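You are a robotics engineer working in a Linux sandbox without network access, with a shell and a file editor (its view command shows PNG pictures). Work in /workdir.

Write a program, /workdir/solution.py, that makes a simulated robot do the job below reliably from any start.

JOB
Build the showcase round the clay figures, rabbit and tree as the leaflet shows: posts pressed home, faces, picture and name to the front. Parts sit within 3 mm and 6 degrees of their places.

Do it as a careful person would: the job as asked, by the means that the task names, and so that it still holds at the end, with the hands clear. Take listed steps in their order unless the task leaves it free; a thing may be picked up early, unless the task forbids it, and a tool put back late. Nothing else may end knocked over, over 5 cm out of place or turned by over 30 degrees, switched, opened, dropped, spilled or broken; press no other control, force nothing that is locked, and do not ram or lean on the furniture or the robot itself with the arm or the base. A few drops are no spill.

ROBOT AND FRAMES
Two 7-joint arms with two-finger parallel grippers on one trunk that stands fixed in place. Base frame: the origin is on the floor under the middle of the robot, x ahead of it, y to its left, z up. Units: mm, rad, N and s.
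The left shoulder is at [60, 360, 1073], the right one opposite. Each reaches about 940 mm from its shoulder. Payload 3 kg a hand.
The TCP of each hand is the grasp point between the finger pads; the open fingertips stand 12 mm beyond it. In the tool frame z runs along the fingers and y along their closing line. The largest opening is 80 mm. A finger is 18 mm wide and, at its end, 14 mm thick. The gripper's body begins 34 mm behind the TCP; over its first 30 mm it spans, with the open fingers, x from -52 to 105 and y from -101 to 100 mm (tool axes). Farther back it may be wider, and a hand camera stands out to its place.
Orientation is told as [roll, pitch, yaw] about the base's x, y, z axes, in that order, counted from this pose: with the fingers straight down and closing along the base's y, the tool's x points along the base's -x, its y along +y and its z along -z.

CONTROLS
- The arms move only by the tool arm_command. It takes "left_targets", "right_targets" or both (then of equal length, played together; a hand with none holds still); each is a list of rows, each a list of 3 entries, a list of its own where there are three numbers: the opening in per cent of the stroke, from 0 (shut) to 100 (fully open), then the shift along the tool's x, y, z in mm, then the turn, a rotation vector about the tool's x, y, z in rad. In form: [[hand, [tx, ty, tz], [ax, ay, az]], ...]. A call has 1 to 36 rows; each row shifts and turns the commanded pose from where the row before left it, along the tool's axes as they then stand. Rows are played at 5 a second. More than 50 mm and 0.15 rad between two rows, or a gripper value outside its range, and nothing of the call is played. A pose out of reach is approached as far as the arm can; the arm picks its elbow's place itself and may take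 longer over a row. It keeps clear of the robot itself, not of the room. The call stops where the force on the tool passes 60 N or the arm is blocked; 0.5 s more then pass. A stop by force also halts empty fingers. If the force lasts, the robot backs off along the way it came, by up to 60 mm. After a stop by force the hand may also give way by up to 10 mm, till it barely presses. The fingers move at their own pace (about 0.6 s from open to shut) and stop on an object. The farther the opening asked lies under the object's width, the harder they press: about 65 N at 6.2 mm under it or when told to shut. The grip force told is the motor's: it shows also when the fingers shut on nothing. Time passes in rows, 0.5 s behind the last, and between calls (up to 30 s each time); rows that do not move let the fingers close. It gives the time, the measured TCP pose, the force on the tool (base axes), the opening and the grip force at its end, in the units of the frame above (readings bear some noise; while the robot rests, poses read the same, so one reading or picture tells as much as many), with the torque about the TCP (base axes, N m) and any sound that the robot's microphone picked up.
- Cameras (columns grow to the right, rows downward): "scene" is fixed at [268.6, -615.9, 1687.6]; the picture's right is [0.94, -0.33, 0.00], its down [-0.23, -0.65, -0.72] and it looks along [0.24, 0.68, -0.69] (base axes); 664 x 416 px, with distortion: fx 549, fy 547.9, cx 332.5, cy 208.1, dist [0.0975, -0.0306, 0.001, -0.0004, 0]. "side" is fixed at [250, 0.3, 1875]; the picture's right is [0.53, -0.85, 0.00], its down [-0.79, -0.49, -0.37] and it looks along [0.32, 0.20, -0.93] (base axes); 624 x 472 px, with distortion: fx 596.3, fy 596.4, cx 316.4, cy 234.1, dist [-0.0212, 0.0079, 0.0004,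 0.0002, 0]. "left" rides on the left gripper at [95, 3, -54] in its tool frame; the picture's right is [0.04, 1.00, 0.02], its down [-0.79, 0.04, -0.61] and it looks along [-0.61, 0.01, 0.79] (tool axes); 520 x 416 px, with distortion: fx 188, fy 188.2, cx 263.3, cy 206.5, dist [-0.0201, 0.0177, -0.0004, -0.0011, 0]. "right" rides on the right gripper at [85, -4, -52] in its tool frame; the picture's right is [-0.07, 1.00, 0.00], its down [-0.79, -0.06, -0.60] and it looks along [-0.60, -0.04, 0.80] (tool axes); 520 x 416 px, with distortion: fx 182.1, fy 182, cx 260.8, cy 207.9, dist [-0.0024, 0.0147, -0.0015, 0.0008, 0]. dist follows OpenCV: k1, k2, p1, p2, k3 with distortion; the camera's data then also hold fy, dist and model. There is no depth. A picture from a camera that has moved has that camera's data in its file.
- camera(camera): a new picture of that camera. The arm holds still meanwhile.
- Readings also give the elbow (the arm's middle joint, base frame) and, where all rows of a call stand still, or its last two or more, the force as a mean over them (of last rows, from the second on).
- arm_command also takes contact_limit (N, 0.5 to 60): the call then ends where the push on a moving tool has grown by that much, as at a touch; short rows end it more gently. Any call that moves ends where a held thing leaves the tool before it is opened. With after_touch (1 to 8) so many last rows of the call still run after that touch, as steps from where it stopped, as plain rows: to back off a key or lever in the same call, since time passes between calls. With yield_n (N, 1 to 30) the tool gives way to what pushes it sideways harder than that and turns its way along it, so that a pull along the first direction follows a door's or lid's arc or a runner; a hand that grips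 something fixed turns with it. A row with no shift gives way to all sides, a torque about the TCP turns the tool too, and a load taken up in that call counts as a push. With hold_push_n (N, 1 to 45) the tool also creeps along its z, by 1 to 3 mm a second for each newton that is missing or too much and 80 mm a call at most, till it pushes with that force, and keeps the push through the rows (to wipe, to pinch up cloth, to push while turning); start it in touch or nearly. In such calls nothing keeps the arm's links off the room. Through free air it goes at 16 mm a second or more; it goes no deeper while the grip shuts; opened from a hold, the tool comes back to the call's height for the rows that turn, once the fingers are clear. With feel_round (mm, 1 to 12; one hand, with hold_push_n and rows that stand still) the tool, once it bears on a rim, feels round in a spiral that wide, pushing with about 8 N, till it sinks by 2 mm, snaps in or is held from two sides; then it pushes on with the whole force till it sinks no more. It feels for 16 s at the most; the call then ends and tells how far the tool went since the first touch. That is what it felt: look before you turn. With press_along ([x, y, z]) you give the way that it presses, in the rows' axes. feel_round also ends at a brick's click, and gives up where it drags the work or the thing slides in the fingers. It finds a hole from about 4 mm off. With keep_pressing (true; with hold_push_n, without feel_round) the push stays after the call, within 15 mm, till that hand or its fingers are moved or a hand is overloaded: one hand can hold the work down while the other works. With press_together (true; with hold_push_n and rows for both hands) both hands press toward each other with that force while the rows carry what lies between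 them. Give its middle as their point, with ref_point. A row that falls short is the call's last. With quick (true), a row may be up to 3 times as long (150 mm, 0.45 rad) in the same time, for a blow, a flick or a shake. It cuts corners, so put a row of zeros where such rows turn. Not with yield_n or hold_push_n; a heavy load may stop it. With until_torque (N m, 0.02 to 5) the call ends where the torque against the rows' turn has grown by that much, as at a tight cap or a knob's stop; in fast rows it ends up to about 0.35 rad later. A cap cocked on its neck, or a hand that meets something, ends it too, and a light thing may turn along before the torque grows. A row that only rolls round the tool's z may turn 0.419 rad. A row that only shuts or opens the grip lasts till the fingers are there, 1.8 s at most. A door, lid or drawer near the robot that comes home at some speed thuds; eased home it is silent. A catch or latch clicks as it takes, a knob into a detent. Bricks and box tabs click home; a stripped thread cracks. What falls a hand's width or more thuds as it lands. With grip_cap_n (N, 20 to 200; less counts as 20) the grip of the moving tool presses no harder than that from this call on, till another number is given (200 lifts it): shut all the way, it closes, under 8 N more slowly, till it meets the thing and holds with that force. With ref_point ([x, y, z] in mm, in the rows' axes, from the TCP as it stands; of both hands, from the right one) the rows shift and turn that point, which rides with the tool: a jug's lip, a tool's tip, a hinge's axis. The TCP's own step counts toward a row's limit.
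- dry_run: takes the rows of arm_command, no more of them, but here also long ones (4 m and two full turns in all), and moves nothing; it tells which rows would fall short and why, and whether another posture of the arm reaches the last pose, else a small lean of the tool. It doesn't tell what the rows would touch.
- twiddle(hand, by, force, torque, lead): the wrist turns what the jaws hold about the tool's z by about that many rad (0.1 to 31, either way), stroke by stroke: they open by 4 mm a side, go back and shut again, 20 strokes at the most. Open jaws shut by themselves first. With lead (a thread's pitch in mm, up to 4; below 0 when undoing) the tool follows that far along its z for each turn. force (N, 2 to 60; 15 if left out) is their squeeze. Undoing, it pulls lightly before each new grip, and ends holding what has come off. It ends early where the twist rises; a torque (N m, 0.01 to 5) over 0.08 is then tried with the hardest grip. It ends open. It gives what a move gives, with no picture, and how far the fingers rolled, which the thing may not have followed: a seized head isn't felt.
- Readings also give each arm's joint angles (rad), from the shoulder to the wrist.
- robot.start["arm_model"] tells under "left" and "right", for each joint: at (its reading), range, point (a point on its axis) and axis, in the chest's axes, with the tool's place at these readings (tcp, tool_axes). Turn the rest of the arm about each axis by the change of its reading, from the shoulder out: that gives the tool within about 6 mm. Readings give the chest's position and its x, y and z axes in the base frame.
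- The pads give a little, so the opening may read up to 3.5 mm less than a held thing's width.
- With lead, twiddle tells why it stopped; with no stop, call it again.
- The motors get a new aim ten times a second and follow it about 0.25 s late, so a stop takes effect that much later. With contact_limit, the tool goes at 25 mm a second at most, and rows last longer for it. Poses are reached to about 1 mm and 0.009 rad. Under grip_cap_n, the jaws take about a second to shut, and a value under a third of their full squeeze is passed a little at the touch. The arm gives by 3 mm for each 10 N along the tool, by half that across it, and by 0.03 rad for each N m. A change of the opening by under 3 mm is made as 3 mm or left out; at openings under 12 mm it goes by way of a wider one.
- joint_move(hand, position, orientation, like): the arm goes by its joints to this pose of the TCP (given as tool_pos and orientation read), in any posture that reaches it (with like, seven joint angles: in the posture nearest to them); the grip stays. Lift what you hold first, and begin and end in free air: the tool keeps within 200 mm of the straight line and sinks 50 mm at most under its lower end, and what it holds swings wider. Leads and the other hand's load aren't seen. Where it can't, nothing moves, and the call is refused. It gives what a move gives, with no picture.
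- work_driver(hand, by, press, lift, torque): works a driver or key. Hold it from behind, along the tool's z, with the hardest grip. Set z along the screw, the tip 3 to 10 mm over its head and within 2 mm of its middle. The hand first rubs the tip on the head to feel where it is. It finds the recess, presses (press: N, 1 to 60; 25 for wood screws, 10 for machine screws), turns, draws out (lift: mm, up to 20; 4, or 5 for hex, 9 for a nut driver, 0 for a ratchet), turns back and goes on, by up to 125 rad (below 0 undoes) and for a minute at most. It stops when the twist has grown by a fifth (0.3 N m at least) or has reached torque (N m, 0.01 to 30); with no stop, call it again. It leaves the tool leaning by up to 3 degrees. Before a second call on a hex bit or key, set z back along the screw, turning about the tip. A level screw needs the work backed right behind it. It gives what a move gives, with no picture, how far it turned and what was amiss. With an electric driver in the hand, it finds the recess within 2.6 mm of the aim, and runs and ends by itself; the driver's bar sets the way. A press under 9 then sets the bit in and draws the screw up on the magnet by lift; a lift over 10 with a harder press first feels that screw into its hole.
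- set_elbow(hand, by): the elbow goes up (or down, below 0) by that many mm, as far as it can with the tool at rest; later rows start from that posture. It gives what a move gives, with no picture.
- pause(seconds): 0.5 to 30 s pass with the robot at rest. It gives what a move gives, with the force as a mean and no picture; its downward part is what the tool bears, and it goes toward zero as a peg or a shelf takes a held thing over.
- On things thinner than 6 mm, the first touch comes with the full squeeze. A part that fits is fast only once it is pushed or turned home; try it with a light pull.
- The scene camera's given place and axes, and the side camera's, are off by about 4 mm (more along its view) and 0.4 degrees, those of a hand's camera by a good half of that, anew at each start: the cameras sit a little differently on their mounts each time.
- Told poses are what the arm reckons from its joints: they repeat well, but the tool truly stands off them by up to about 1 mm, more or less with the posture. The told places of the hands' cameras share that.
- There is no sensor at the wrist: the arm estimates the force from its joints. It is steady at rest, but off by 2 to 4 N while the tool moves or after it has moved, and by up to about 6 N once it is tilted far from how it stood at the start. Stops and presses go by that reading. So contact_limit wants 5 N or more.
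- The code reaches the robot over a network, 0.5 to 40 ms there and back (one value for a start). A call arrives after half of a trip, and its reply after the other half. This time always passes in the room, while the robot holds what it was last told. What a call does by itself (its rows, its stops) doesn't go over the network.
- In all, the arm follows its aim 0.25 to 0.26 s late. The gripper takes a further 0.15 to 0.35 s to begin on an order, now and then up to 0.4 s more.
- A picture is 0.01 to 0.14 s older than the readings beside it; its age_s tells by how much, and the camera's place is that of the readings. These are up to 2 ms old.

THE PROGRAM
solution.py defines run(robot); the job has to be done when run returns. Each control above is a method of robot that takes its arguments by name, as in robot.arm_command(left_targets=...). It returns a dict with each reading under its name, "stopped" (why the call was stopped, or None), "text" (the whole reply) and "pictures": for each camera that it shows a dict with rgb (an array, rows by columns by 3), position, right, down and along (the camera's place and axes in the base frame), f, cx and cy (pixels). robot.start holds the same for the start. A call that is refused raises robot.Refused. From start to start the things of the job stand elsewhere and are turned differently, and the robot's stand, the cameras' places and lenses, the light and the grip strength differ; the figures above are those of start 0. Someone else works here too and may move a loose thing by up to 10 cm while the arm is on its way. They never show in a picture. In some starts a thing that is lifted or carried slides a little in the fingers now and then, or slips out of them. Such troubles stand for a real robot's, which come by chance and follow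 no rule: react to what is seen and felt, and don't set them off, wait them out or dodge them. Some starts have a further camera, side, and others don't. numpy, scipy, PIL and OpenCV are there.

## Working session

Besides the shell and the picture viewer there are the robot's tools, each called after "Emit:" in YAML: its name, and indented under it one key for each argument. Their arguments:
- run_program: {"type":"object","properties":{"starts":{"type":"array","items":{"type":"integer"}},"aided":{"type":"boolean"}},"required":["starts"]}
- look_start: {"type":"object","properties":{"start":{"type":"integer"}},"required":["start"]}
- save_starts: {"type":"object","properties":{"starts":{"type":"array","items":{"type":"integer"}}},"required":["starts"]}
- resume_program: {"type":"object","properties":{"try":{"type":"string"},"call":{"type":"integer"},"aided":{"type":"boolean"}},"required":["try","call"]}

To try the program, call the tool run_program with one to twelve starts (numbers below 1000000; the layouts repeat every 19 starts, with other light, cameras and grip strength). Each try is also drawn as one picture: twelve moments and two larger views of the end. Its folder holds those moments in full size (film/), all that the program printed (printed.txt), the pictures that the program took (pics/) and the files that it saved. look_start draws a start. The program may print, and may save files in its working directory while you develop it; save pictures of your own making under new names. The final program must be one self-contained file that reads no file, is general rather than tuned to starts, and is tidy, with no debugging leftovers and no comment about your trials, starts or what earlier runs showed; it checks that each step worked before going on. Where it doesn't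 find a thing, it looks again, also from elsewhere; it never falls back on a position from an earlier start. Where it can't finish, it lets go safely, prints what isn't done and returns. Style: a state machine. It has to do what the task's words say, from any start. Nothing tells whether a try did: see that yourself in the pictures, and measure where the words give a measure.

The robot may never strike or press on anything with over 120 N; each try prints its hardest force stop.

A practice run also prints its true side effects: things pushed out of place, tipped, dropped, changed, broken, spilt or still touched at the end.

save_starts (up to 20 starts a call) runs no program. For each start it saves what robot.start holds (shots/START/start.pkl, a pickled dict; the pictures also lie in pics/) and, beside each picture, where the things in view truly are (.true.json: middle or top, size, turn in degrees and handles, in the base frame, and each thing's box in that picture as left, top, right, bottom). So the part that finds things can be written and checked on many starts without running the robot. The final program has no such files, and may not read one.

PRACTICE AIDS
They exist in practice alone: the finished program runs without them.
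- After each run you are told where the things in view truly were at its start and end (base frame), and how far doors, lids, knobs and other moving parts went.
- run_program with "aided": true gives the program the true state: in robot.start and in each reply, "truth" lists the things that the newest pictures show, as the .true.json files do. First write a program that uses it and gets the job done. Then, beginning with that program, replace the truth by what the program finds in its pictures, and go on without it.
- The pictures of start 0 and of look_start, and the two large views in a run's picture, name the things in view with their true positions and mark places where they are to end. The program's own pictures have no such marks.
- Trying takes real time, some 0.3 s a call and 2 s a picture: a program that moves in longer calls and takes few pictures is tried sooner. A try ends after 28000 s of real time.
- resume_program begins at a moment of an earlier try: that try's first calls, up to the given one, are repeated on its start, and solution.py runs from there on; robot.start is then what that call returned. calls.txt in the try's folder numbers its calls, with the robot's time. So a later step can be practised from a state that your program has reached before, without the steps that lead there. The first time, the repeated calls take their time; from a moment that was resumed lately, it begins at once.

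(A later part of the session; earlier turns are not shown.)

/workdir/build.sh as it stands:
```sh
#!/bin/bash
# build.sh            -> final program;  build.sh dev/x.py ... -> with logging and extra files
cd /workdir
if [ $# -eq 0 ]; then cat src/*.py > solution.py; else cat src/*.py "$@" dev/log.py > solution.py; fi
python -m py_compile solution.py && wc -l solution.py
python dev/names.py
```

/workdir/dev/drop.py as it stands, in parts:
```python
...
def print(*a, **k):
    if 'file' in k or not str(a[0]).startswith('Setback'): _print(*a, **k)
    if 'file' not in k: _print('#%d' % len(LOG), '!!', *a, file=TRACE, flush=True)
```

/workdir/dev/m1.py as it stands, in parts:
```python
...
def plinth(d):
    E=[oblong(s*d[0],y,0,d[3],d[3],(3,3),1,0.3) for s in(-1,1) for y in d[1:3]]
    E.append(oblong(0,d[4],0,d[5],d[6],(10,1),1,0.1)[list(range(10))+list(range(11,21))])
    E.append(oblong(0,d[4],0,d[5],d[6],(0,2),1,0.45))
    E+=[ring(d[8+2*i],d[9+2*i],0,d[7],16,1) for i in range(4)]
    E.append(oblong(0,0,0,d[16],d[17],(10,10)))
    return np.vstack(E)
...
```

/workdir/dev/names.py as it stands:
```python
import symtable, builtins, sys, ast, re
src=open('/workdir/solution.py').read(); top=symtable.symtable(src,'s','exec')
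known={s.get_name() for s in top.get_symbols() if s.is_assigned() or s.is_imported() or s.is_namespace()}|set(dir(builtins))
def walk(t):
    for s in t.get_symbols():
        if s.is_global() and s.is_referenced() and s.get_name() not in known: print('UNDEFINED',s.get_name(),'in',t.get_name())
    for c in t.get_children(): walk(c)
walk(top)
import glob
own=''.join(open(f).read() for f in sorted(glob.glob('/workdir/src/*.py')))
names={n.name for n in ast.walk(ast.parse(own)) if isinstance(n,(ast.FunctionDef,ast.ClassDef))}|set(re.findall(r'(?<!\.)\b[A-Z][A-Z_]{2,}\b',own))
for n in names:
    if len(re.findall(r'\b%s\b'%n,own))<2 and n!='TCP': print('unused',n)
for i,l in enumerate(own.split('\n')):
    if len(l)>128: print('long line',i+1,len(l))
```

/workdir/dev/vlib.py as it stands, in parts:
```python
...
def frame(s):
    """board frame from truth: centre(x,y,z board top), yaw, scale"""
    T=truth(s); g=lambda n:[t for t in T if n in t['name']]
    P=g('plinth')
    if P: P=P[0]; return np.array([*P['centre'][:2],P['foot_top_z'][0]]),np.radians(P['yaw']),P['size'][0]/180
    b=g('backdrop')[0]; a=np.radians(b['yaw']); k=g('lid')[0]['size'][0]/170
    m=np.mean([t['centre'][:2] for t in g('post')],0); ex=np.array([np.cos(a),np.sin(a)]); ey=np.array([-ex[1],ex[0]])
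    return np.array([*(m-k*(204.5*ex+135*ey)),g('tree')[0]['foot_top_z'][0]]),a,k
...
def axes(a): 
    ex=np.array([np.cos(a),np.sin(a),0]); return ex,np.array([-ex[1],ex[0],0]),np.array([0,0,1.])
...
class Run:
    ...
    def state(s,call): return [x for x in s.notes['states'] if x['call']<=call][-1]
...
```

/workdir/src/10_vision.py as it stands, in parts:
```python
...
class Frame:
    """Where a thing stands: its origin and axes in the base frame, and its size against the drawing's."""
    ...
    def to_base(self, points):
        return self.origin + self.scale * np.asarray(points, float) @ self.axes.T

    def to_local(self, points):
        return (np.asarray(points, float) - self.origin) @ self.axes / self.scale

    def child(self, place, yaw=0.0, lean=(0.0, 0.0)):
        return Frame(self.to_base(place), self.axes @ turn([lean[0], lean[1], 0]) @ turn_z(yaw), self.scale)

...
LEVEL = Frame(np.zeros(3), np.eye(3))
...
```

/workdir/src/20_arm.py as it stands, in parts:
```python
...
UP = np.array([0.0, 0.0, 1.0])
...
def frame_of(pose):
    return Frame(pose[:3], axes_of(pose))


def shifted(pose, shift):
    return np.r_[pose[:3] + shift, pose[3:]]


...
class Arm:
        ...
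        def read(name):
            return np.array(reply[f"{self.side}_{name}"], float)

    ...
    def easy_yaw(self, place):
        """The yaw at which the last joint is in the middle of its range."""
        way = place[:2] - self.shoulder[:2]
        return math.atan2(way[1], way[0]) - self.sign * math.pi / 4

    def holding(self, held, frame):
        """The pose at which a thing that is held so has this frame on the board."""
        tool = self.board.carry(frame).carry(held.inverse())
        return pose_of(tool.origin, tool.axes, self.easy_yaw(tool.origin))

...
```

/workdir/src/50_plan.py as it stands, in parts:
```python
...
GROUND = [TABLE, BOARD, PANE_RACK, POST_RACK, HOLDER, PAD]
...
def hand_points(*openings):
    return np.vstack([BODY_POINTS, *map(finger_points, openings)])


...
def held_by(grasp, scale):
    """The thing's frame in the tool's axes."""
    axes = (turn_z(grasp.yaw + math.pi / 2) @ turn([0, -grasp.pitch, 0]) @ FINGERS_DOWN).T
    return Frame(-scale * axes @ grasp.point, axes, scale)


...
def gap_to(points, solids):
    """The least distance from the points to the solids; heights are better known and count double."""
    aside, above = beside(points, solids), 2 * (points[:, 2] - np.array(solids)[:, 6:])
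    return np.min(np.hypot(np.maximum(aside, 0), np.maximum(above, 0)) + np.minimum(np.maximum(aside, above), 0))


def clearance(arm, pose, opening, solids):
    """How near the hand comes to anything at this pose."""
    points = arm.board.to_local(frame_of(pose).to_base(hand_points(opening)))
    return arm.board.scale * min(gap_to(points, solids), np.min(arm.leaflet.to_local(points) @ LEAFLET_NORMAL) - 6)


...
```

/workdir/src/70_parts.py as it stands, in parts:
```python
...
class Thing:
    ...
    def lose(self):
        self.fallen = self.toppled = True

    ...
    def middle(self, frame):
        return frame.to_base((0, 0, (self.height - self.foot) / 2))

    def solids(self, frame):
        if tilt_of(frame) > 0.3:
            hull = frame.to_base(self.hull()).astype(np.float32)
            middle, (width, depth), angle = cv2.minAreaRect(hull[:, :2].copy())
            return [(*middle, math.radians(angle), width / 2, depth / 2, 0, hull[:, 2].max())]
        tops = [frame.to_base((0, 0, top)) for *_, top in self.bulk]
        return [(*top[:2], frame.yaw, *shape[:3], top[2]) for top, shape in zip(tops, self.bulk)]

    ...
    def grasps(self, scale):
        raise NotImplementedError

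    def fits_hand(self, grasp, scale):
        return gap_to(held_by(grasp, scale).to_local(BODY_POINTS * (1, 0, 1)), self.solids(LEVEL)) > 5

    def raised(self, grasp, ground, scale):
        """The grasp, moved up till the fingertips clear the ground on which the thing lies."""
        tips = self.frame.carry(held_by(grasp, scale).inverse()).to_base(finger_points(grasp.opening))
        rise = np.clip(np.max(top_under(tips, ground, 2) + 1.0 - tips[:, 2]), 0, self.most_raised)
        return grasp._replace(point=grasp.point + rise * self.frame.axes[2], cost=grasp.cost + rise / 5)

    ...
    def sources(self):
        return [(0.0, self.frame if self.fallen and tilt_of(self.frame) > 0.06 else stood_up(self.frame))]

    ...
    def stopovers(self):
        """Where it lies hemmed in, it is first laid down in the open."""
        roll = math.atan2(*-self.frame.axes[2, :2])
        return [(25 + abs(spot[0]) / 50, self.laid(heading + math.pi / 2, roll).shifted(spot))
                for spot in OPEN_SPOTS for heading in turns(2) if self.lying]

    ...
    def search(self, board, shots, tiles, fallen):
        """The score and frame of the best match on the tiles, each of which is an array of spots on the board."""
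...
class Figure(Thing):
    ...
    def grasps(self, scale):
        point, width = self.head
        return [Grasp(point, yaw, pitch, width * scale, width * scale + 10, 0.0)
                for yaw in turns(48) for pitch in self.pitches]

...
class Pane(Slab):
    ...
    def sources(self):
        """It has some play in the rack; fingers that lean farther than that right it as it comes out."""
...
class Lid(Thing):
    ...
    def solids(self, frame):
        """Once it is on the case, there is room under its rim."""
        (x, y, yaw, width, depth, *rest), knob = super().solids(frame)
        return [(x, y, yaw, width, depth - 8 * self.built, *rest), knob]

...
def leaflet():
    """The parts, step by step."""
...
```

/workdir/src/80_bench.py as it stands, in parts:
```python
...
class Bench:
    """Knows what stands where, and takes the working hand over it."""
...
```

```bash
cd /workdir && sed -n '/def fit(self, frame, shots, spread/,/def measure_held/p' src/70_parts.py; cat dev/drop.py dev/trace.py dev/mock.py dev/t20.py dev/ed.py; cat dev/vlib.py; cat dev/tr.sh dev/log.py; ls runs | tail -20
```

```text
    def fit(self, frame, shots, spread, about=None, reaches=(4, 3, 2)):
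        """The frame that lays its edges on those in the shots."""
        about, change = about or frame.child((0, 0, self.height / 2)), np.zeros(6)
        for reach in reaches:
            views = self.views(frame.nudged(about, change), shots)
            change = fit_edges(list(views), lambda x, shot: frame.nudged(about, x).edges(views[shot]),
                               change, spread, (reach,), prior=np.zeros(6)).x
        return frame.nudged(about, change)

    def measure(self, frame, shots):
        """Its exact frame from a rough one, both in the base frame, with the score."""
        turned = [frame.child((0, 0, 0), yaw) for yaw in (-0.06, 0, 0.06)]
        return self.judged(self.fit(self.best_of(turned, shots, level_shifts(6, 1.5))[1], shots, self.spread), shots)

    def measure_fallen(self, frame, shots):
        """The same where it may lie at any height and slant."""
        ways = np.vstack([np.zeros(6), np.eye(6)[3:], -np.eye(6)[3:]])
        for step, angle in ((4.0, 0.2), (2.5, 0.12), (1.6, 0.08), (1.0, 0.04)):
            about = Frame(self.middle(frame), frame.axes)
            frames = [frame.nudged(about, angle * way) for way in ways] + self.twins(frame)
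            shifts = np.array(list(itertools.product(spaced(3.1 * step, step), repeat=3)))
            frame = self.best_of(frames, shots, shifts, coarse=step > 2)[1]
        fits = [self.fit(start, shots, (3, 3, 3, 0.06, 0.06, 0.06)) for start in [frame] + self.twins(frame)[:1]]
        return self.judged(self.best_of(fits, shots, NO_SHIFT)[1], shots)

    def oriented(self, frame, shots):
        """The frame, turned the way round that the shots show."""
        return frame

    def measure_held(self, held, shot):


# forced drops for testing the recovery: the fingers open on the way, then shut on nothing
import zlib
DROP = dict(rng=None, todo=None, at=None)
_carry, _traced_play, _finish = Job.carry, Arm.play, Job.finish
def _dropping_carry(self):
    if DROP['rng'] is None:
        r = DROP['rng'] = np.random.default_rng(zlib.crc32(self.robot.start['pictures']['scene']['rgb'].tobytes()))
        DROP['todo'] = PICK(r)
    DROP['at'] = None
    if self.part.name in DROP['todo'] and not self.part.toppled:
        DROP['todo'].remove(self.part.name); DROP['at'] = DROP['rng'].uniform(0, 0.7)
    return _carry(self)
def _dropping_play(self, path, **options):
    if DROP['at'] is None: return _traced_play(self, path, **options)
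    k = int(DROP['at'] * min(len(path), 22)); DROP['at'] = None; path = (path + [path[-1]] * 3)[:k + 3]
    T = self.targets(path)
    for row in T[self.side + '_targets'][k:]: row[0] = min(100, (self.opening + 24) / .8)
    self.take(self.robot.arm_command(**T)); self.aim = np.array(path[-1]); self.pose[3] = self.aim[3]
    _p('   DROP', JOB[0].part.name, self.board.to_local(self.pose[:3]), self.reply.get('heard'))
    _traced_play(self, [self.aim] * 2)
    return 'dropped ' + JOB[0].part.name
def _skipping_finish(self):
    if self.part and not self.part.built:
        print('SKIP', self.part.name); self.part.built = True; self.part.skipped = True; self.setbacks, self.begun, self.barred = 0, False, []
        self.bench.parts = [p for p in self.bench.parts]
        if isinstance(self.part, Figure): self.part.lose = lambda: None; self.part.fallen = False; self.part.at_home = lambda *a: True
        if isinstance(self.part, Post):
            for p in self.bench.parts:
                if isinstance(p, (Pane, Lid)): p.built = True
        return self.scan
    return _finish(self)
Job.carry, Arm.play, Job.finish = _dropping_carry, _dropping_play, _skipping_finish
def PICK(r):
    o = JOB[0].bench.arm.board.origin
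    return ['name plate'] if o[0] > 695 and o[1] < 0 else [r.choice(['rabbit', 'tree']), r.choice(['pink figure', 'purple figure']), 'post', 'lid', 'name plate']
def print(*a, **k):
    if 'file' in k or not str(a[0]).startswith('Setback'): _print(*a, **k)
    if 'file' not in k: _print('#%d' % len(LOG), '!!', *a, file=TRACE, flush=True)


# tracing of the job's states and measurements, with the truth beside them when aided
KEY = {'pink figure': 'pink clay', 'purple figure': 'purple clay', 'rabbit': 'clay rabbit', 'tree': 'clay tree', 'narrow pane': 'narrow clear', 'wide pane': 'wide clear'}
JOB = [None]
def _f(f): return '(%.1f %.1f %.1f) y%.1f t%.1f' % (*f.origin, np.degrees(f.yaw), np.degrees(tilt_of(f)))
def _true(thing, base):
    A = JOB[0].bench.arm
    for name, kw, r in LOG[::-1]:
        if name == 'camera':
            T = [t for t in r.get('truth') or [] if KEY.get(thing.name, thing.name) in t['name']]
            if not T: return ''
            t = min(T, key=lambda t: np.linalg.norm(np.array(t['centre'][:2]) - thing.middle(base)[:2]))
            c = A.board.to_local([*t['centre'][:2], t['foot_top_z'][0]])
            if t['tilt'] > 20: return ' | LIES t%d err %s' % (t['tilt'], np.round(thing.middle(base) - t['centre'], 1))
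            return ' | true (%.1f %.1f %.1f) y%.0f t%d' % (*c, np.degrees(wrap(np.radians(t['yaw']) - A.board.yaw)), t['tilt'])
    return ''
TRACE = open('trace.txt', 'w')
def _p(*a): print('#%d' % len(LOG), *a, file=TRACE, flush=True)
_print = print
def print(*a, **k):
    _print(*a, **k)
    if 'file' not in k: _print('#%d' % len(LOG), '!!', *a, file=TRACE, flush=True)
def _wrap_state(name):
    old = getattr(Job, name)
    def state(self):
        JOB[0] = self; A = self.bench.arm
        NOTES.setdefault('states', []).append(dict(call=len(LOG), state=name, part=self.part and self.bench.parts.index(self.part), arm=A.side, held=_fr(self.bench.held), plinth=_fr(self.bench.plinth.frame),
            frames=[_fr(p.frame) for p in self.bench.parts], built=[p.built for p in self.bench.parts], stock=list(self.bench.stock), grasp=self.plan and tuple(self.plan.grasp), goal=_fr(self.goal)))
        _p(name.upper(), self.part.name if self.part and name == 'inspect' else '', 't=%.0f' % A.reply['time'] if name == 'inspect' else '')
        out = old(self); A = self.bench.arm
        if name == 'survey':
            for a in self.bench.arms.values(): _p('  ', a.side, a.board.origin, '%.2f %.4f' % (np.degrees(a.board.yaw), a.board.scale), a.fix * [1, 1, 1, 1e3, 1e3, 1e3], 'leaflet', _f(a.leaflet))
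        if name == 'choose' and out == self.approach:
            a, g, s, t = self.plan; H = held_by(g, a.board.scale); S = self.bench.solids(self.part); P = [a.holding(H, f) for f in (s, t)]
            _p('   plan', a.side, g.point, 'yaw %.0f pitch %.2f' % (np.degrees(g.yaw), g.pitch), 'goal', _f(t), 'room', np.array([clearance(a, p, g.opening, S) for p in P]), 'slack', np.array([a.slack(p) for p in P]).round(), 'twist', np.array([p[3] - a.easy_yaw(p) for p in P]))
        if name in ('grip', 'lift', 'carry'): _p('   opening %.1f of %.1f force %.0f' % (A.opening, self.plan.grasp.width, A.reply[A.side + '_grip_force']))
        return out
    setattr(Job, name, state)
for _n, _v in list(vars(Job).items()):
    if callable(_v) and _v.__code__.co_argcount == 1 and _n not in ('run', 'in_hand', 'look_at_load', 'let_go', 'goal_frame', 'push_home'): _wrap_state(_n)
_DEPTH = [0]
def _wrap_measure(cls, which):
    old = getattr(cls, which)
    def measure(self, frame, shots):
        _DEPTH[0] += 1
        try: score, out = old(self, frame, shots)
        finally: _DEPTH[0] -= 1
        names = [f.name for f in traceback.extract_stack()[:-1]]
        if not _DEPTH[0] and 'search' not in names:
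            B = JOB[0].bench.arm.board
            extra = ' front %.2f' % self.frontness(out, shots) if isinstance(self, (Backdrop, Plate)) else ''
            if isinstance(self, Pane): extra += ' blue %.2f' % self.blueness(out, shots)
            _p('  ', which.split('_')[-1], self.name, len(shots), 's%.2f' % score, _f(B.sees(out)), 'd%.1f' % np.linalg.norm(out.origin - frame.origin) + extra + _true(self, out))
        return score, out
    setattr(cls, which, measure)
def _wrap_held(cls):
    old = cls.measure_held
    def measure_held(self, held, *a):
        score, out = old(self, held, *a); A = JOB[0].bench.arm; d = out.carry(held.inverse()); F = frame_of(A.pose).carry(out)
        _p('   held', self.name, 's%.2f' % score, 'shift', d.origin, 'turn', np.degrees(cv2.Rodrigues(d.axes)[0].ravel()), _f(A.board.sees(F)) + _true(self, F))
        return score, out
    cls.measure_held = measure_held
def _all(c): return [c] + [x for s in c.__subclasses__() for x in _all(s)]
for _c in _all(Thing):
    for _w in ('measure', 'measure_fallen'):
        if _w in vars(_c): _wrap_measure(_c, _w)
    if 'measure_held' in vars(_c): _wrap_held(_c)
_search = Thing.search
def _logged_search(self, board, shots, tiles, fallen):
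    t0 = time.process_time(); s, f = _search(self, board, shots, tiles, fallen)
    _p('   search', self.name, 'lying' * fallen, 's%.2f' % s, f and _f(board.sees(f)), 'cpu %.1f' % (time.process_time() - t0) + (_true(self, f) if f else ''))
    return s, f
_take = Arm.take
def _logged_take(self, reply):
    self.reply = reply; self.force = np.array(reply[self.side + '_contact_force']); _take(self, reply)
Arm.take = _logged_take
_can = Arm.can_follow
def _logged_can(self, poses):
    ok = _can(self, poses)
    if not ok: _p('   dry', self.side, self.joints, LOG[-1][2]['text'][:150])
    return ok
Arm.can_follow = _logged_can
_unwind = Arm.unwind
def _logged_unwind(self):
    q = self.joints; _unwind(self); _p('   unwind', self.side, q, self.joints)
Arm.unwind = _logged_unwind
Thing.search = _logged_search
_play = Arm.play
def _logged_play(self, path, **options):
    out = _play(self, path, **options); J = JOB[0]
    if out or self.reply.get('heard') or ('contact_limit' in options and J.bench.load and path[-1][2] < path[0][2]):
        h = 'h%.2f' % (self.pose[2] - self.holding(J.bench.held, J.goal_frame())[2]) if J.bench.load else ''
        _p('     play', options.get('contact_limit'), h, self.board.to_local(self.pose[:3]) if self.board else '', 'F', self.force, 'g', self.opening, self.reply.get('heard') or '', (out or '')[:17 if 'as much as was asked' in (out or '') else 200])
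    return out
Arm.play = _logged_play
# kinematic mock of the robot: exercises the state machine, reports near misses and reach failures.  mock.py [-v] STARTS
__n=__name__; __name__='x'
exec(open('/workdir/dev/t20.py').read())
VERB='-v' in sys.argv
class Stub:
    def without(s,b): return s
class Fake:
    class Refused(Exception): pass
    def __init__(s,n):
        b,steps,F,B=setup(n); s.start=b.arm.robot.start; s.B=B; s.F=F; s.leaflet=b.arm.leaflet; s.plinth=b.plinth; s.F[s.plinth]=LEVEL
        s.tool={k:frame_of(a.pose) for k,a in b.arms.items()}; s.open={k:80. for k in b.arms}; s.arms=b.arms; s.load=None; s.calls=s.pics=0; s.worst={}; s.hook=None; s.last=None
    def reply(s,stopped=None,heard=None):
        r=dict(stopped=stopped,heard=heard,time=0)
        for k,t in s.tool.items():
            r.update({k+'_tool_pos':t.origin,k+'_orientation':Rot.from_matrix(t.axes@R0).as_euler('xyz'),k+'_joint angles':np.zeros(7),k+'_opening':s.open[k]})
        return r
    def dry_run(s,**k): return dict(text='')
    def flag(s,what,v):
        key=(s.job.part.name[:6] if s.job.part else '',s.state,what); s.worst[key]=min(v,s.worst.get(key,99))
    def arm_command(s,contact_limit=None,grip_cap_n=None,**kw):
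        s.calls+=1; (key,rows),=kw.items(); k=key.split('_')[0]; assert 1<=len(rows)<=36; heard=None
        assert s.calls<3000
        for g,t,a in rows:
            assert np.linalg.norm(t)<=50 and np.linalg.norm(a)<=.15 and 0<=g<=100
            T=s.tool[k]=Frame(s.tool[k].to_base(t),s.tool[k].axes@turn(a)); L=s.B.sees(T); g*=.8
            if g==0 and not s.load:
                G=s.job.plan.grasp; p=min(s.F,key=lambda p:np.linalg.norm(s.F[p].to_base(G.point)-L.origin)+99*(p.name!=s.job.part.name))
                if np.linalg.norm(s.F[p].to_base(G.point)-L.origin)<10: s.load=p; s.held=L.sees(s.F[p]); s.open[k]=G.width
                else: s.open[k]=0
            elif g>0:
                s.open[k]=g
                if s.load and s.load.guided and s.job.bench.on_plinth(s.F[s.load].origin): s.F[s.load].origin[2]=PLINTH_TOP
                s.load=None
            if s.load:
                s.F[s.load]=L.carry(s.held)
                if s.load.snaps and contact_limit and contact_limit>=30 and s.F[s.load].origin[2]<PLINTH_TOP and s.state=='press':
                    d=(PLINTH_TOP-s.F[s.load].origin[2])*UP; s.F[s.load]=s.F[s.load].shifted(d); s.tool[k]=T.shifted(d*s.B.scale); return s.reply('touch','snap')
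                if contact_limit and (T.axes@t)[2]<0:
                    f=s.F[s.load]; p=s.load
                    floor=p.home.origin[2] if s.job.bench.on_plinth(f.origin) else p.nest[1] if p.nest and beside(f.origin[None],p.nest[:1])[0,0]<0 else top_under(f.origin[None],GROUND)[0]+p.foot
                    if f.origin[2]<floor: d=(floor-f.origin[2])*UP; s.F[p]=f.shifted(d); s.tool[k]=T.shifted(d*s.B.scale); return s.reply('touch')
            sl=s.arms[k].slack(pose_of(T.origin,T.axes))
            if sl<0: s.flag('reach',sl)
            P=L.to_base(hand_points(s.open[k]))
            if P[:,2].min()<170:
                for p,f in s.F.items():
                    if p is s.load or (p.name==getattr(s.job.part,'name','') and s.state in ('grip','release')): continue
                    Q=P if not s.load or s.state not in ('carry',) else np.vstack([P,s.F[s.load].to_base(s.load.hull())])
                    Q=f.to_local(Q); Q=Q[Q[:,2]>-p.foot-1]
                    d=gap_to(Q,Thing.solids(p,LEVEL)) if len(Q) else 99
                    if d<2.5: s.flag(p.name[:6],d)
                d=gap_to(P,GROUND+KEEP_OFF)
                if d<2.5: s.flag('ground',d)
            d=np.min(s.leaflet.to_local(P)@LEAFLET_NORMAL)
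            if d<5: s.flag('leaflet',d)
        return s.reply()
def _look(a):
    a.robot.pics+=1; st=Stub(); st.tool=frame_of(a.pose); st.place=st.tool.to_base((90,0,-53)); return st
Arm.look=_look
def survey(arm,g): arm.board,arm.leaflet=W.B,W.leaflet
def _measure(p,frame,shots):
    f=min([W.B.carry(f) for q,f in W.F.items() if q.name==p.name],key=lambda f:np.linalg.norm(f.origin-frame.origin))
    return (1.0,f) if np.linalg.norm(f.origin-frame.origin)<12 else (0.0,frame)
def _search(p,board,shots,tiles,fallen):
    S=np.vstack(list(tiles)+[np.full((1,3),999.)])
    for q,f in W.F.items():
        if q.name==p.name and (tilt_of(f)>.5)==fallen and np.linalg.norm(S[:,:2]-q.middle(f)[:2],axis=1).min()<4.3: return 1.0,W.B.carry(f)
    return 0.0,None
def _all(c): return [c]+[x for s in c.__subclasses__() for x in _all(s)]
for c in _all(Thing): c.measure=c.measure_fallen=_measure; c.search=_search; c.oriented=Thing.oriented; c.measure_held=lambda p,held,shot:(1.0,shot.tool.sees(W.B.carry(W.F[W.load])))
def _wrap(name):
    old=getattr(Job,name)
    def st(j):
        W.job=j; W.state=name
        if W.hook: W.hook(W,name)
        if VERB: print(name,j.part and j.part.name)
        out=old(j)
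        if name=='choose' and out==j.approach:
            a,g,src,goal=j.plan; p=j.part; P=[a.holding(held_by(g,a.board.scale),f) for f in (src,goal)]; room=min(clearance(a,q,g.opening,j.bench.solids(p)) for q in P); sl=min(a.slack(q) for q in P)
            if room<4.5 or tilt_of(src)>.1 or sl<22 or abs(g.pitch)>.5 and not isinstance(p,Plate): print('[%s %s x%d z%d y%d p%.2f l%.2f r%.1f s%d]'%(p.name[:6],a.side[0],g.point[0],g.point[2],round(np.degrees(g.yaw)),g.pitch,tilt_of(src),room,sl),end=' ')
        return out
    setattr(Job,name,st)
for n,v in list(vars(Job).items()):
    if callable(v) and v.__code__.co_argcount==1 and n not in ('run','in_hand','look_at_load','let_go','goal_frame','push_home'): _wrap(n)
def trial(n,hook=None):
    global W
    import io,contextlib
    t0=time.process_time(); W=Fake(n); W.hook=hook; o=io.StringIO()
    if VERB: run(W)
    else:
        with contextlib.redirect_stdout(o): run(W)
    print(n,'cpu%.0f'%(time.process_time()-t0),'calls',W.calls,'pics',W.pics,o.getvalue().replace('Setback: ','').replace('there is no room to take the','NOROOM').replace('\n','; '),' '.join('%s/%s/%s:%.0f'%(*k,v) for k,v in W.worst.items()),flush=True)
if __n=='__main__':
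    for n in [int(x) for x in sys.argv[1:] if x[0]!='-']: trial(n)
# offline planner check on all saved starts, from the truth
exec(open('/workdir/dev/vlib.py').read())
import os
class R: pass
def setup(s):
    r=R(); r.start=pickle.load(open(f'/workdir/shots/{s}/start.pkl','rb'))
    steps=leaflet(); parts=sum(steps,[]); b=Bench(r,parts); c,a,k=frame(s); B=Frame(c,turn_z(a),k)
    T=truth(s); t=[t for t in T if t['name']=='showcase leaflet']
    lf=B.sees(Frame([*t[0]['centre'][:2],c[2]-12*k],turn_z(np.radians(t[0]['yaw']))).child((0,-96.5+3,0))) if t else (lambda y,a:LEVEL.child((0,y,-12),np.radians(a)))(*{4:(230,7),6:(208,3.5),7:(183,.6),11:(215,-4),12:(203,-5),15:(206,0),18:(206,5.2)}.get(s%19,(200,0)))
    lf.scale=1.0
    for arm in b.arms.values(): arm.board=B; arm.leaflet=lf
    T=truth(s); K=dict(KEY,**{'narrow pane':'narrow clear','wide pane':'wide clear'}); F={}
    for p in parts:
        L=[t for t in T if K.get(p.name,p.name) in t['name']]; n=[q for q in parts if q.name==p.name].index(p)
        if n>=len(L): return None
        t=L[n]; f=B.sees(Frame([*t['centre'][:2],t['foot_top_z'][0]+k*p.foot],turn_z(np.radians(t['yaw'])),k))
        if p.nest and beside(f.origin[None],p.nest[:1])[0,0]<0: f.origin[2]=p.nest[1]
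        elif abs(f.origin[2])<2: f.origin[2]=0
        F[p]=f
    return b,steps,F,B
if __name__=='__main__':
  for s in [int(x) for x in sys.argv[1:]]:
    S=setup(s)
    if not S: print(s,'incomplete truth'); continue
    b,steps,F,B=S; k=B.scale; out='%d(%d) k%.2f'%(s,s%19,k)
    for p in b.parts:
        if isinstance(p,Figure): b.note(p,B.carry(F[p]))
    for step in steps:
        todo=list(step); fails=0
        while todo:
            p=todo.pop(0); b.arm=b.arms[p.side]; b.note(p,B.carry(F[p]))
            for go in range(3):
                arms=sorted(b.arms.values(),key=lambda a:a is not b.arm)
                plan=choose_plan(arms,[g for g in p.grasps(k) if p.fits_hand(g,k)],p.sources(),p.goals(b.plinth.frame),b.solids(p))
                if not plan: break
                a,g,src,goal=plan; H=held_by(g,k); P=[a.holding(H,f) for f in (src,goal)]
                room=min(clearance(a,q,g.opening,b.solids(p)) for q in P); sl=min(min(a.slack(q),a.slack(shifted(q,140*UP))) for q in P)
                p.frame=p.home if p.guided else goal; home=p.at_home(b.plinth.frame,0)
                if room<5 or tilt_of(src)>.01 or sl<25 or (abs(g.pitch)>0.4 or not home) and not isinstance(p,Plate) or isinstance(p,Rabbit) or go==2:
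                    out+=' | %s %s x%d z%d y%d p%.2f l%.2f r%.1f s%d%s'%(p.name[:6],a.side[0],g.point[0],g.point[2],round(np.degrees(g.yaw)),g.pitch,tilt_of(src),room,sl,'' if home else ' via')
                if home: break
            if not plan:
                out+=' | %s NONE'%p.name[:6]; fails+=1
                if fails<len(step): todo.append(p); continue
                out+='!!!'; p.frame=p.home
            p.built=True; fails=0
    print(out,flush=True)
def sub(f,a,b,n=1):
    s=open(f).read(); assert a in s,(f,a); open(f,'w').write(s.replace(a,b,n))
def between(f,a,b,new):
    s=open(f).read(); i=s.index(a); j=s.index(b,i) if b else len(s); open(f,'w').write(s[:i]+new+s[j:])
import glob
V,A,PL,SU,PN,FI,PA,BE,JO=[sorted(glob.glob(f'/workdir/src/{n}_*.py'))[0] for n in (10,20,30,40,50,60,70,80,90)]
import numpy as np, cv2, pickle, json, glob, sys
sys.path.insert(0,'/workdir')
from scipy.spatial.transform import Rotation as Rot
def proj(c,P):
    P=np.asarray(P,float); R=np.array([c['right'],c['down'],c['along']]); q=(P-c['position'])@R.T
    x=q[...,0]/q[...,2]; y=q[...,1]/q[...,2]; k1,k2,p1,p2,k3=c['dist']; r=x*x+y*y; g=1+k1*r+k2*r*r+k3*r**3
    return np.stack([c['f']*(x*g+2*p1*x*y+p2*(r+2*x*x))+c['cx'],c['fy']*(y*g+p1*(r+2*y*y)+2*p2*x*y)+c['cy']],-1)
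def rect(c,O,U,V,nu,nv):
    u,v=np.meshgrid(np.arange(nu),np.arange(nv)); P=np.array(O)+u[...,None]*np.array(U)+v[...,None]*np.array(V)
    m=proj(c,P).astype(np.float32); return cv2.remap(c['rgb'],m[...,0],m[...,1],cv2.INTER_CUBIC)
def save(f,im): cv2.imwrite(f,np.ascontiguousarray(im[...,::-1]) if im.ndim==3 else im)
def tile(ims,cols):
    h=max(i.shape[0] for i in ims); w=max(i.shape[1] for i in ims); W=np.zeros((h*((len(ims)+cols-1)//cols),w*cols,3),np.uint8)
    for n,i in enumerate(ims):
        if i.ndim==2: i=np.dstack([i]*3)
        W[h*(n//cols):h*(n//cols)+i.shape[0],w*(n%cols):w*(n%cols)+i.shape[1]]=i
    return W
def truth(s):
    T={}
    for f in glob.glob(f'/workdir/shots/{s}/pics/*.true.json'):
        for t in json.load(open(f))['things']: T[(t['name'],tuple(t['centre']))]=t
    return [T[k] for k in sorted(T)]
def frame(s):
    """board frame from truth: centre(x,y,z board top), yaw, scale"""
    T=truth(s); g=lambda n:[t for t in T if n in t['name']]
    P=g('plinth')
    if P: P=P[0]; return np.array([*P['centre'][:2],P['foot_top_z'][0]]),np.radians(P['yaw']),P['size'][0]/180
    b=g('backdrop')[0]; a=np.radians(b['yaw']); k=g('lid')[0]['size'][0]/170
    m=np.mean([t['centre'][:2] for t in g('post')],0); ex=np.array([np.cos(a),np.sin(a)]); ey=np.array([-ex[1],ex[0]])
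    return np.array([*(m-k*(204.5*ex+135*ey)),g('tree')[0]['foot_top_z'][0]]),a,k
def shots(run,tag=None,hand=None):
    L=pickle.load(open(f'/workdir/runs/{run}/log.pkl','rb')); out=[]
    for k,h,t,_,r in L:
        if 'left_tool_pos' in r: last=r
        if k=='cam' and (tag is None or t==tag) and (hand is None or h==hand):
            c=dict(r['pictures'][h]); c['hand']=h; c['reply']=r; c['tag']=t; c['last']=last; out.append(c)
    return out
def axes(a): 
    ex=np.array([np.cos(a),np.sin(a),0]); return ex,np.array([-ex[1],ex[0],0]),np.array([0,0,1.])
def grid(im,x0,y0,s,step=10):
    im=im.copy(); H,W=im.shape[:2]
    for x in range(int(np.ceil(x0/step))*step,int(x0+W/s),step):
        u=int(round((x-x0)*s)); im[::6,u]=(0,255,255); cv2.putText(im,str(x),(u-8,10),0,0.35,(0,255,255),1)
    for y in range(int(y0//step)*step,int(y0-H/s),-step):
        v=int(round((y0-y)*s)); im[v,::6]=(0,255,255); cv2.putText(im,str(y),(0,v+3),0,0.35,(0,255,255),1)
    return im
for _f in sorted(glob.glob('/workdir/src/*.py')): exec(compile(open(_f).read(),_f,'exec'))
def draw(shot,edges,z=3,rot=True,crop=None,im=None,col=(0,255,255)):
    if im is None: im=cv2.resize(np.clip(shot.rgb,0,255).astype(np.uint8),None,fx=z,fy=z,interpolation=cv2.INTER_CUBIC)
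    px=shot.project(edges[:,:3])
    for u,v in px:
        cv2.circle(im,(int(round(((u+.5)*z-.5)*8)),int(round(((v+.5)*z-.5)*8))),6,col,-1,cv2.LINE_AA,3)
    if crop is not None:
        ok=(px[:,0]>0)&(px[:,0]<520)&(px[:,1]>0)&(px[:,1]<416)
        if ok.any():
            a=np.maximum(px[ok].min(0)-crop,0).astype(int)*z; b=(px[ok].max(0)+crop).astype(int)*z; im=im[a[1]:b[1],a[0]:b[0]]
    return np.ascontiguousarray(im[::-1,::-1]) if rot else im
np.set_printoptions(precision=2,suppress=True,linewidth=200)

R0=np.diag([-1.,1.,-1.])
def rpy(r,p,y): return Rot.from_euler('xyz',[r,p,y]).as_matrix()@R0
def mount(run,h):
    T=[];M=[]
    for p in shots(run,'fingers',h)[1:]:
        r=p['last']; sh=Shot(p); R=rpy(*r[h+'_orientation']); T.append(sh.told_axes@(sh.told_place-r[h+'_tool_pos'])); M.append(sh.told_axes@R)
    u,_,vt=np.linalg.svd(np.mean(M,0)); M0=u@vt
    mount.sd=(np.std(T,0),np.std([Rot.from_matrix(M0.T@m).as_rotvec() for m in M],0)*1000)
    return M0.T@np.mean(T,0),M0
def toolof(sh,m):
    R=sh.told_axes.T@m[1]; return sh.told_place-R@m[0],R
def srect(sh,O,U,V,nu,nv):
    u,v=np.meshgrid(np.arange(nu),np.arange(nv)); P=np.array(O)+u[...,None]*np.array(U)+v[...,None]*np.array(V)
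    return np.clip(sh.sample(sh.project(P)),0,255).astype(np.uint8)
def cshots(s,tag,h):
    X=pickle.load(open('/workdir/dev/cal3.pkl','rb'))[s,h]; run=f'004_start{s}'; m=mount(run,h); S=[]
    for p in shots(run,tag,h):
        sh=Shot(p,X[5:11]); sh.tool=toolof(sh,m); S.append(sh)
    A=turn_z(X[3])*X[4]; O=X[:3]-A[:,2]*22
    return S,O,A
def placed(edges, origin, axes, scale=1.0):
    return np.c_[origin + scale * edges[:, :3] @ axes.T, edges[:, 3:6] @ axes.T, edges[:, 6:9] @ axes.T]



def lastrun(s): return sorted(glob.glob(f'/workdir/runs/*_start{s}'))[-1].split('/')[-1]
class Run:
    def __init__(s,run):
        if isinstance(run,int): run=lastrun(run)
        D=pickle.load(open(f'/workdir/runs/{run}/log.pkl','rb')); s.name=run; s.log=D['log']; s.start=D['start']; s.notes=D['notes']; s.info=D['shots']; s.cache={}; s.tones={}
        files=sorted([f for f in glob.glob(f'/workdir/runs/{run}/pics/*.png') if '/000_' not in f],key=lambda f:int(f.split('/')[-1].split('_')[0]))
        cams=[i for i,(n,k,r) in enumerate(s.log) if n=='camera']; s.files=dict(zip(cams,files))
    def pic(s,d):
        p=dict(s.log[d['call']][2]['pictures'][d['side']])
        if 'rgb' not in p: p['rgb']=cv2.imread(s.files[d['call']])[...,::-1]
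        return p
    def make(s,d):
        if d['call'] in s.cache: return s.cache[d['call']]
        if len(s.cache)>24: s.cache.clear()
        r=s.log[d['call']][2]; sh=s.cache[d['call']]=Shot(s.pic(d),d['fix']); sh.truth=r.get('truth')
        sh.free=np.unpackbits(d['free'])[:sh.free.size].reshape(sh.free.shape); sh.tool=Frame(*d['tool'])
        for k in ('opening','side','tag','call','pose','fix'): setattr(sh,k,d[k])
        sh.board=d['board'] and Frame(*d['board'])
        if sh.side not in s.tones: s.tones[sh.side]=np.mean([s.pic(x)['rgb'].mean((0,1)) for x in [x for x in s.info if x['side']==sh.side][:2]],0).astype(np.float32)
        sh.tone=s.tones[sh.side]; return sh
    def get(s,tag='',side=None,a=0,b=1e9): return [s.make(d) for d in s.info if tag in d['tag'] and side in (None,d['side']) and a<=d['call']<b]
    def at(s,call): return s.make([d for d in s.info if d['call']<=call][-1])
    def before(s,call,n): return [s.make(d) for d in [d for d in s.info if d['call']<call][-n:]]
    def state(s,call): return [x for x in s.notes['states'] if x['call']<=call][-1]
def u8(a): return np.clip(a,0,255).astype(np.uint8)
def up(sh): return np.ascontiguousarray(u8(sh.rgb)[::-1,::-1])
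def label(im,t): im=np.ascontiguousarray(im); cv2.putText(im,str(t),(3,12),0,0.45,(255,0,0),1); return im

KEY={'pink figure':'pink clay','purple figure':'purple clay','rabbit':'clay rabbit','tree':'clay tree'}
def tframe(T,name,k):
    t=[t for t in T if KEY.get(name,name) in t['name']][0]; return Frame([*t['centre'][:2],t['foot_top_z'][0]],turn_z(np.radians(t['yaw'])),k)
import time
#!/bin/bash
# tr.sh START FROM TO [grep -v pattern]
d=$(ls -d /workdir/runs/*_start$1 | tail -1); [ -d /workdir/runs/$1 ] && d=/workdir/runs/$1
awk -v a=$2 -v b=$3 '{n=substr($1,2)+0; if(n>=a&&n<=b) print}' $d/trace.txt | grep -v -E "^#[0-9]+ (CHOOSE|NEXT_PART|CARRY|INSERT|RELEASE|GRIP|LIFT|ALIGN|APPROACH|CHECK|PRESS)|${4:-xxxx}" | sed -e 's/  */ /g' -e 's/stopped in row/stop/' | cut -c1-150


import pickle, traceback, sys, time
np.set_printoptions(precision=2, suppress=True, linewidth=200)
LOG, SHOTS, NOTES = [], [], {}
class Logged:
    def __init__(s, robot):
        s._r = robot; s.start = robot.start; s.Refused = robot.Refused
    def __getattr__(s, name):
        def call(**kw):
            r = getattr(s._r, name)(**kw); d = dict(r); d['pictures'] = {c: {k: v for k, v in p.items() if k != 'rgb'} for c, p in (r.get('pictures') or {}).items()}; LOG.append((name, kw, d)); return r
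        return call
def _fr(f): return None if f is None else (f.origin.copy(), f.axes.copy(), f.scale)
_look = Arm.look
def _logged_look(self, tag=None):
    shot = _look(self)
    names = [f.name for f in traceback.extract_stack()[:-1]]
    SHOTS.append(dict(call=len(LOG) - 1, side=self.side, tag=tag or '/'.join(names[-4:]), fix=self.fix.copy(), tool=_fr(shot.tool), opening=shot.opening,
                      free=np.packbits(shot.free), board=_fr(getattr(self, 'board', None)), plinth=_fr(getattr(self, 'plinth', None)), pose=self.pose.copy()))
    return shot
Arm.look = _logged_look
_run = run
def run(robot):
    t0 = time.process_time()
    try:
        _run(Logged(robot))
    except Exception:
        traceback.print_exc(file=sys.stdout)
    finally:
        print('cpu %.0f calls %d shots %d' % (time.process_time() - t0, len(LOG), len(SHOTS)))
        pickle.dump(dict(start=dict(robot.start), log=LOG, shots=SHOTS, notes=NOTES), open('log.pkl', 'wb'))
017_start307
017_start308
017_start311
017_start312
017_start322
018_start0
019_start326
019_start327
019_start329
019_start330
019_start331
019_start334
019_start335
019_start340
020_start342
020_start343
020_start351
020_start353
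020_start354
020_start357
```

```bash
cd /workdir && ./build.sh && export OMP_NUM_THREADS=1 && (timeout 500 python dev/mock.py 0 2 4 6 8 11 > /tmp/m1.txt 2>&1 & timeout 500 python dev/mock.py 12 13 15 16 17 18 > /tmp/m2.txt 2>&1; wait); cut -c1-420 /tmp/m1.txt /tmp/m2.txt
```

```text
1884 solution.py
0 cpu22 calls 338 pics 134 The showcase is built.;  
2 cpu24 calls 342 pics 134 The showcase is built.;  
4 cpu23 calls 340 pics 134 [rabbit l x0 z22 y210 p0.00 l0.00 r4.2 s119] [pink f l x0 z61 y188 p0.00 l0.00 r10.3 s19] The showcase is built.;  
6 cpu22 calls 343 pics 134 [rabbit r x-3 z23 y105 p-0.90 l0.00 r4.0 s13] The showcase is built.;  
8 cpu22 calls 346 pics 134 [name p r x0 z25 y0 p0.75 l0.00 r4.3 s135] The showcase is built.;  
11 cpu28 calls 363 pics 141 [rabbit l x0 z24 y38 p0.30 l0.00 r3.8 s46] [pink f r x0 z61 y240 p0.60 l0.00 r7.5 s23] [backdr l x-50 z90 y90 p-0.75 l0.28 r1.9 s17] [wide p l x0 z90 y-90 p0.00 l0.42 r10.9 s24] [name p r x0 z25 y0 p0.75 l0.00 r4.3 s204] The showcase is built.;  backdr/insert/post:-5 backdr/release/post:-5
12 cpu27 calls 346 pics 134 [backdr r x12 z90 y90 p0.75 l0.00 r2.2 s24] [wide p l x-12 z90 y-90 p0.30 l0.42 r13.2 s18] [name p r x0 z25 y0 p0.75 l0.00 r4.3 s253] The showcase is built.;  narrow/release/pink f:2
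13 cpu23 calls 340 pics 134 The showcase is built.;  
15 cpu22 calls 341 pics 134 The showcase is built.;  
16 cpu21 calls 341 pics 134 The showcase is built.;  
17 cpu23 calls 339 pics 134 [rabbit l x1 z24 y142 p0.60 l0.00 r2.2 s91] The showcase is built.;  rabbit/grip/purple:2
18 cpu21 calls 345 pics 134 [rabbit l x0 z25 y188 p-0.60 l0.00 r8.4 s162] [name p r x0 z25 y0 p0.75 l0.00 r4.5 s171] The showcase is built.;  
```

```bash
cd /workdir
cat > dev/why.py <<'E'
# bench state of a run at a call; reasons why plans fail.  why.py START CALL
exec(open('/workdir/dev/vlib.py').read())
from collections import Counter
class R_: pass
def bench_at(run,call):
    R=Run(run) if not isinstance(run,Run) else run; st=R.state(call); r=R_(); r.start=R.start
    parts=sum(leaflet(),[]); b=Bench(r,parts)
    tr=open(f'/workdir/runs/{R.name}/trace.txt').read()
    import re
    for k,a in b.arms.items():
        d=[d for d in R.info if d['side']==k and d['board']]
        a.board=Frame(*(d or [d for d in R.info if d['board']])[-1]['board'])
        m=re.search(k+r' \[.*leaflet \((\S+) (\S+) (\S+)\) y(\S+)',tr); v=[float(x) for x in m.groups()]
        a.leaflet=LEVEL.child(v[:3],np.radians(v[3]))
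    b.arm=b.arms[st['arm']]; b.stock=st['stock']; b.plinth.frame=Frame(*st['plinth'])
    for p,f,bu in zip(parts,st['frames'],st['built']): p.frame=f and Frame(*f); p.built=bu
    part=parts[st['part']] if st['part'] is not None else None
    if part and part.frame and part.lying: part.lose()
    return R,b,part
def reason(b,arm,pose,rise,opening,solids):
    twist, lean = abs(pose[3] - arm.easy_yaw(pose)), np.linalg.norm(pose[4:])
    slack = min(arm.slack(pose), arm.slack(shifted(pose, rise * UP)))
    if lean>1.25: return 'lean'
    if twist > 2.5 + 0.4 * lean: return 'twist'
    if slack<10: return 'slack'
    room=clearance(arm,pose,opening,solids)
    if room>=1.5: return 'ok'
    H=hand_points(opening); P=arm.board.to_local(frame_of(pose).to_base(H))
    g=[gap_to(P,[s]) for s in solids]; i=int(np.argmin(g))
    if g[i]*arm.board.scale>room+1e-6: return 'leaflet %.0f'%room
    j=np.argmin([gap_to(p[None],[solids[i]]) for p in P])
    return 'room %.1f %s pt %s'%(room,np.round(np.array(solids[i],float)).astype(int),H[j].round().astype(int))
if __name__=='__main__':
    R,b,part=bench_at(int(sys.argv[1]),int(sys.argv[2])); k=b.arm.board.scale
    print(part.name,part.frame.origin,'mid',part.middle(part.frame),'axis',part.frame.axes[:,2],'up in own',part.frame.axes[2])
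    ground = GROUND + b.plinth.solids(b.plinth.frame); S=b.solids(part); n=0
    for g0 in part.grasps(k):
        g=part.raised(g0,ground,k) if part.lying else g0
        for a in b.arms.values():
            P=a.holding(held_by(g,k),part.sources()[0][1]); r=reason(b,a,P,60,g.opening,S)
            if r not in('lean',) and n<int(sys.argv[3]) and np.linalg.norm(P[4:])<0.9:
                n+=1
                goals=Counter(reason(b,a,a.holding(held_by(g,k),f),140,g.width+10,S).split(' ')[0] for _,f in part.goals(b.plinth.frame)+part.stopovers()) if r=='ok' else ''
                print(a.side[0],np.array(g.point),'y%d p%.2f'%(np.degrees(g.yaw),g.pitch),'fits' if part.fits_hand(g,k) else 'NOFIT','lean %.2f'%np.linalg.norm(P[4:]),r,dict(goals))
E
for s in 351 353 354 342; do echo == $s; grep -n -E "!!|DROP" runs/020_start$s/trace.txt | cut -d: -f2- | cut -c1-110; done
```

```text
== 351
#47    DROP tree [-59.21 -16.29 181.71] thud
#48 !! Setback: the left arm did not get there (dropped tree)
#192    DROP purple figure [-182.82  -40.49  191.98] None
#193 !! Setback: the left arm did not get there (dropped purple figure)
#226 !! Setback: the left arm did not get there (it fell short)
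#278 !! Setback: there is no room to take the purple figure
#323 !! Setback: there is no room to take the purple figure
#342 !! Setback: there is no room to take the purple figure
#349 !! SKIP purple figure
#368    DROP post [ 31.38  20.82 239.43] thud
#369 !! Setback: the right arm did not get there (dropped post)
#492 !! Setback: the post was not found
#512 !! Setback: there is no room to take the post
#531 !! Setback: there is no room to take the post
#550 !! Setback: there is no room to take the post
#569 !! Setback: there is no room to take the post
#576 !! SKIP post
#598    DROP name plate [205.63  74.66 192.28] thud
#599 !! Setback: the left arm did not get there (dropped name plate)
#624 !! Setback: the fingers met something beside the name plate
#653 !! Setback: the name plate has slid in the fingers
#682 !! Setback: the fingers met something beside the name plate
#706 !! Setback: the fingers met something beside the name plate
#735 !! Setback: the name plate has slid in the fingers
#764 !! Setback: the fingers met something beside the name plate
#788 !! Setback: the fingers met something beside the name plate
#812 !! Setback: the fingers met something beside the name plate
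#836 !! Setback: the fingers met something beside the name plate
#843 !! SKIP name plate
#844 !! The showcase is built.
#844 !! cpu 470 calls 844 shots 269
== 353
#496    DROP name plate [210.57  12.14 144.47] thud
#497 !! Setback: the right arm did not get there (dropped name plate)
#516 !! Setback: there is no room to take the name plate
#535 !! Setback: there is no room to take the name plate
#554 !! Setback: there is no room to take the name plate
#573 !! Setback: there is no room to take the name plate
#592 !! Setback: there is no room to take the name plate
#599 !! SKIP name plate
#600 !! The showcase is built.
#600 !! cpu 159 calls 600 shots 185
== 354
#472    DROP name plate [207.76  62.75 141.56] thud
#473 !! Setback: the right arm did not get there (dropped name plate)
#492 !! Setback: there is no room to take the name plate
#511 !! Setback: there is no room to take the name plate
#530 !! Setback: there is no room to take the name plate
#549 !! Setback: there is no room to take the name plate
#568 !! Setback: there is no room to take the name plate
#575 !! SKIP name plate
#576 !! The showcase is built.
#576 !! cpu 328 calls 576 shots 178
== 342
#72 !! Setback: the rabbit was not found
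#168    DROP pink figure [-41.13 143.27 181.54] thud
#169 !! Setback: the left arm did not get there (dropped pink figure)
#188 !! Setback: there is no room to take the pink figure
#246 !! Setback: there is no room to take the pink figure
#265 !! Setback: there is no room to take the pink figure
#284 !! Setback: there is no room to take the pink figure
#303 !! Setback: there is no room to take the pink figure
#322 !! Setback: there is no room to take the pink figure
#329 !! SKIP pink figure
#349    DROP post [ 97.99 103.54 217.98] thud
#350 !! Setback: the left arm did not get there (dropped post)
#621    DROP lid [166.15 -34.58 180.64] thud
#622 !! Setback: the right arm did not get there (dropped lid)
#684    DROP name plate [209.6   24.41 141.24] thud
#685 !! Setback: the right arm did not get there (dropped name plate)
#757 !! The showcase is built.
#757 !! cpu 290 calls 757 shots 232
```

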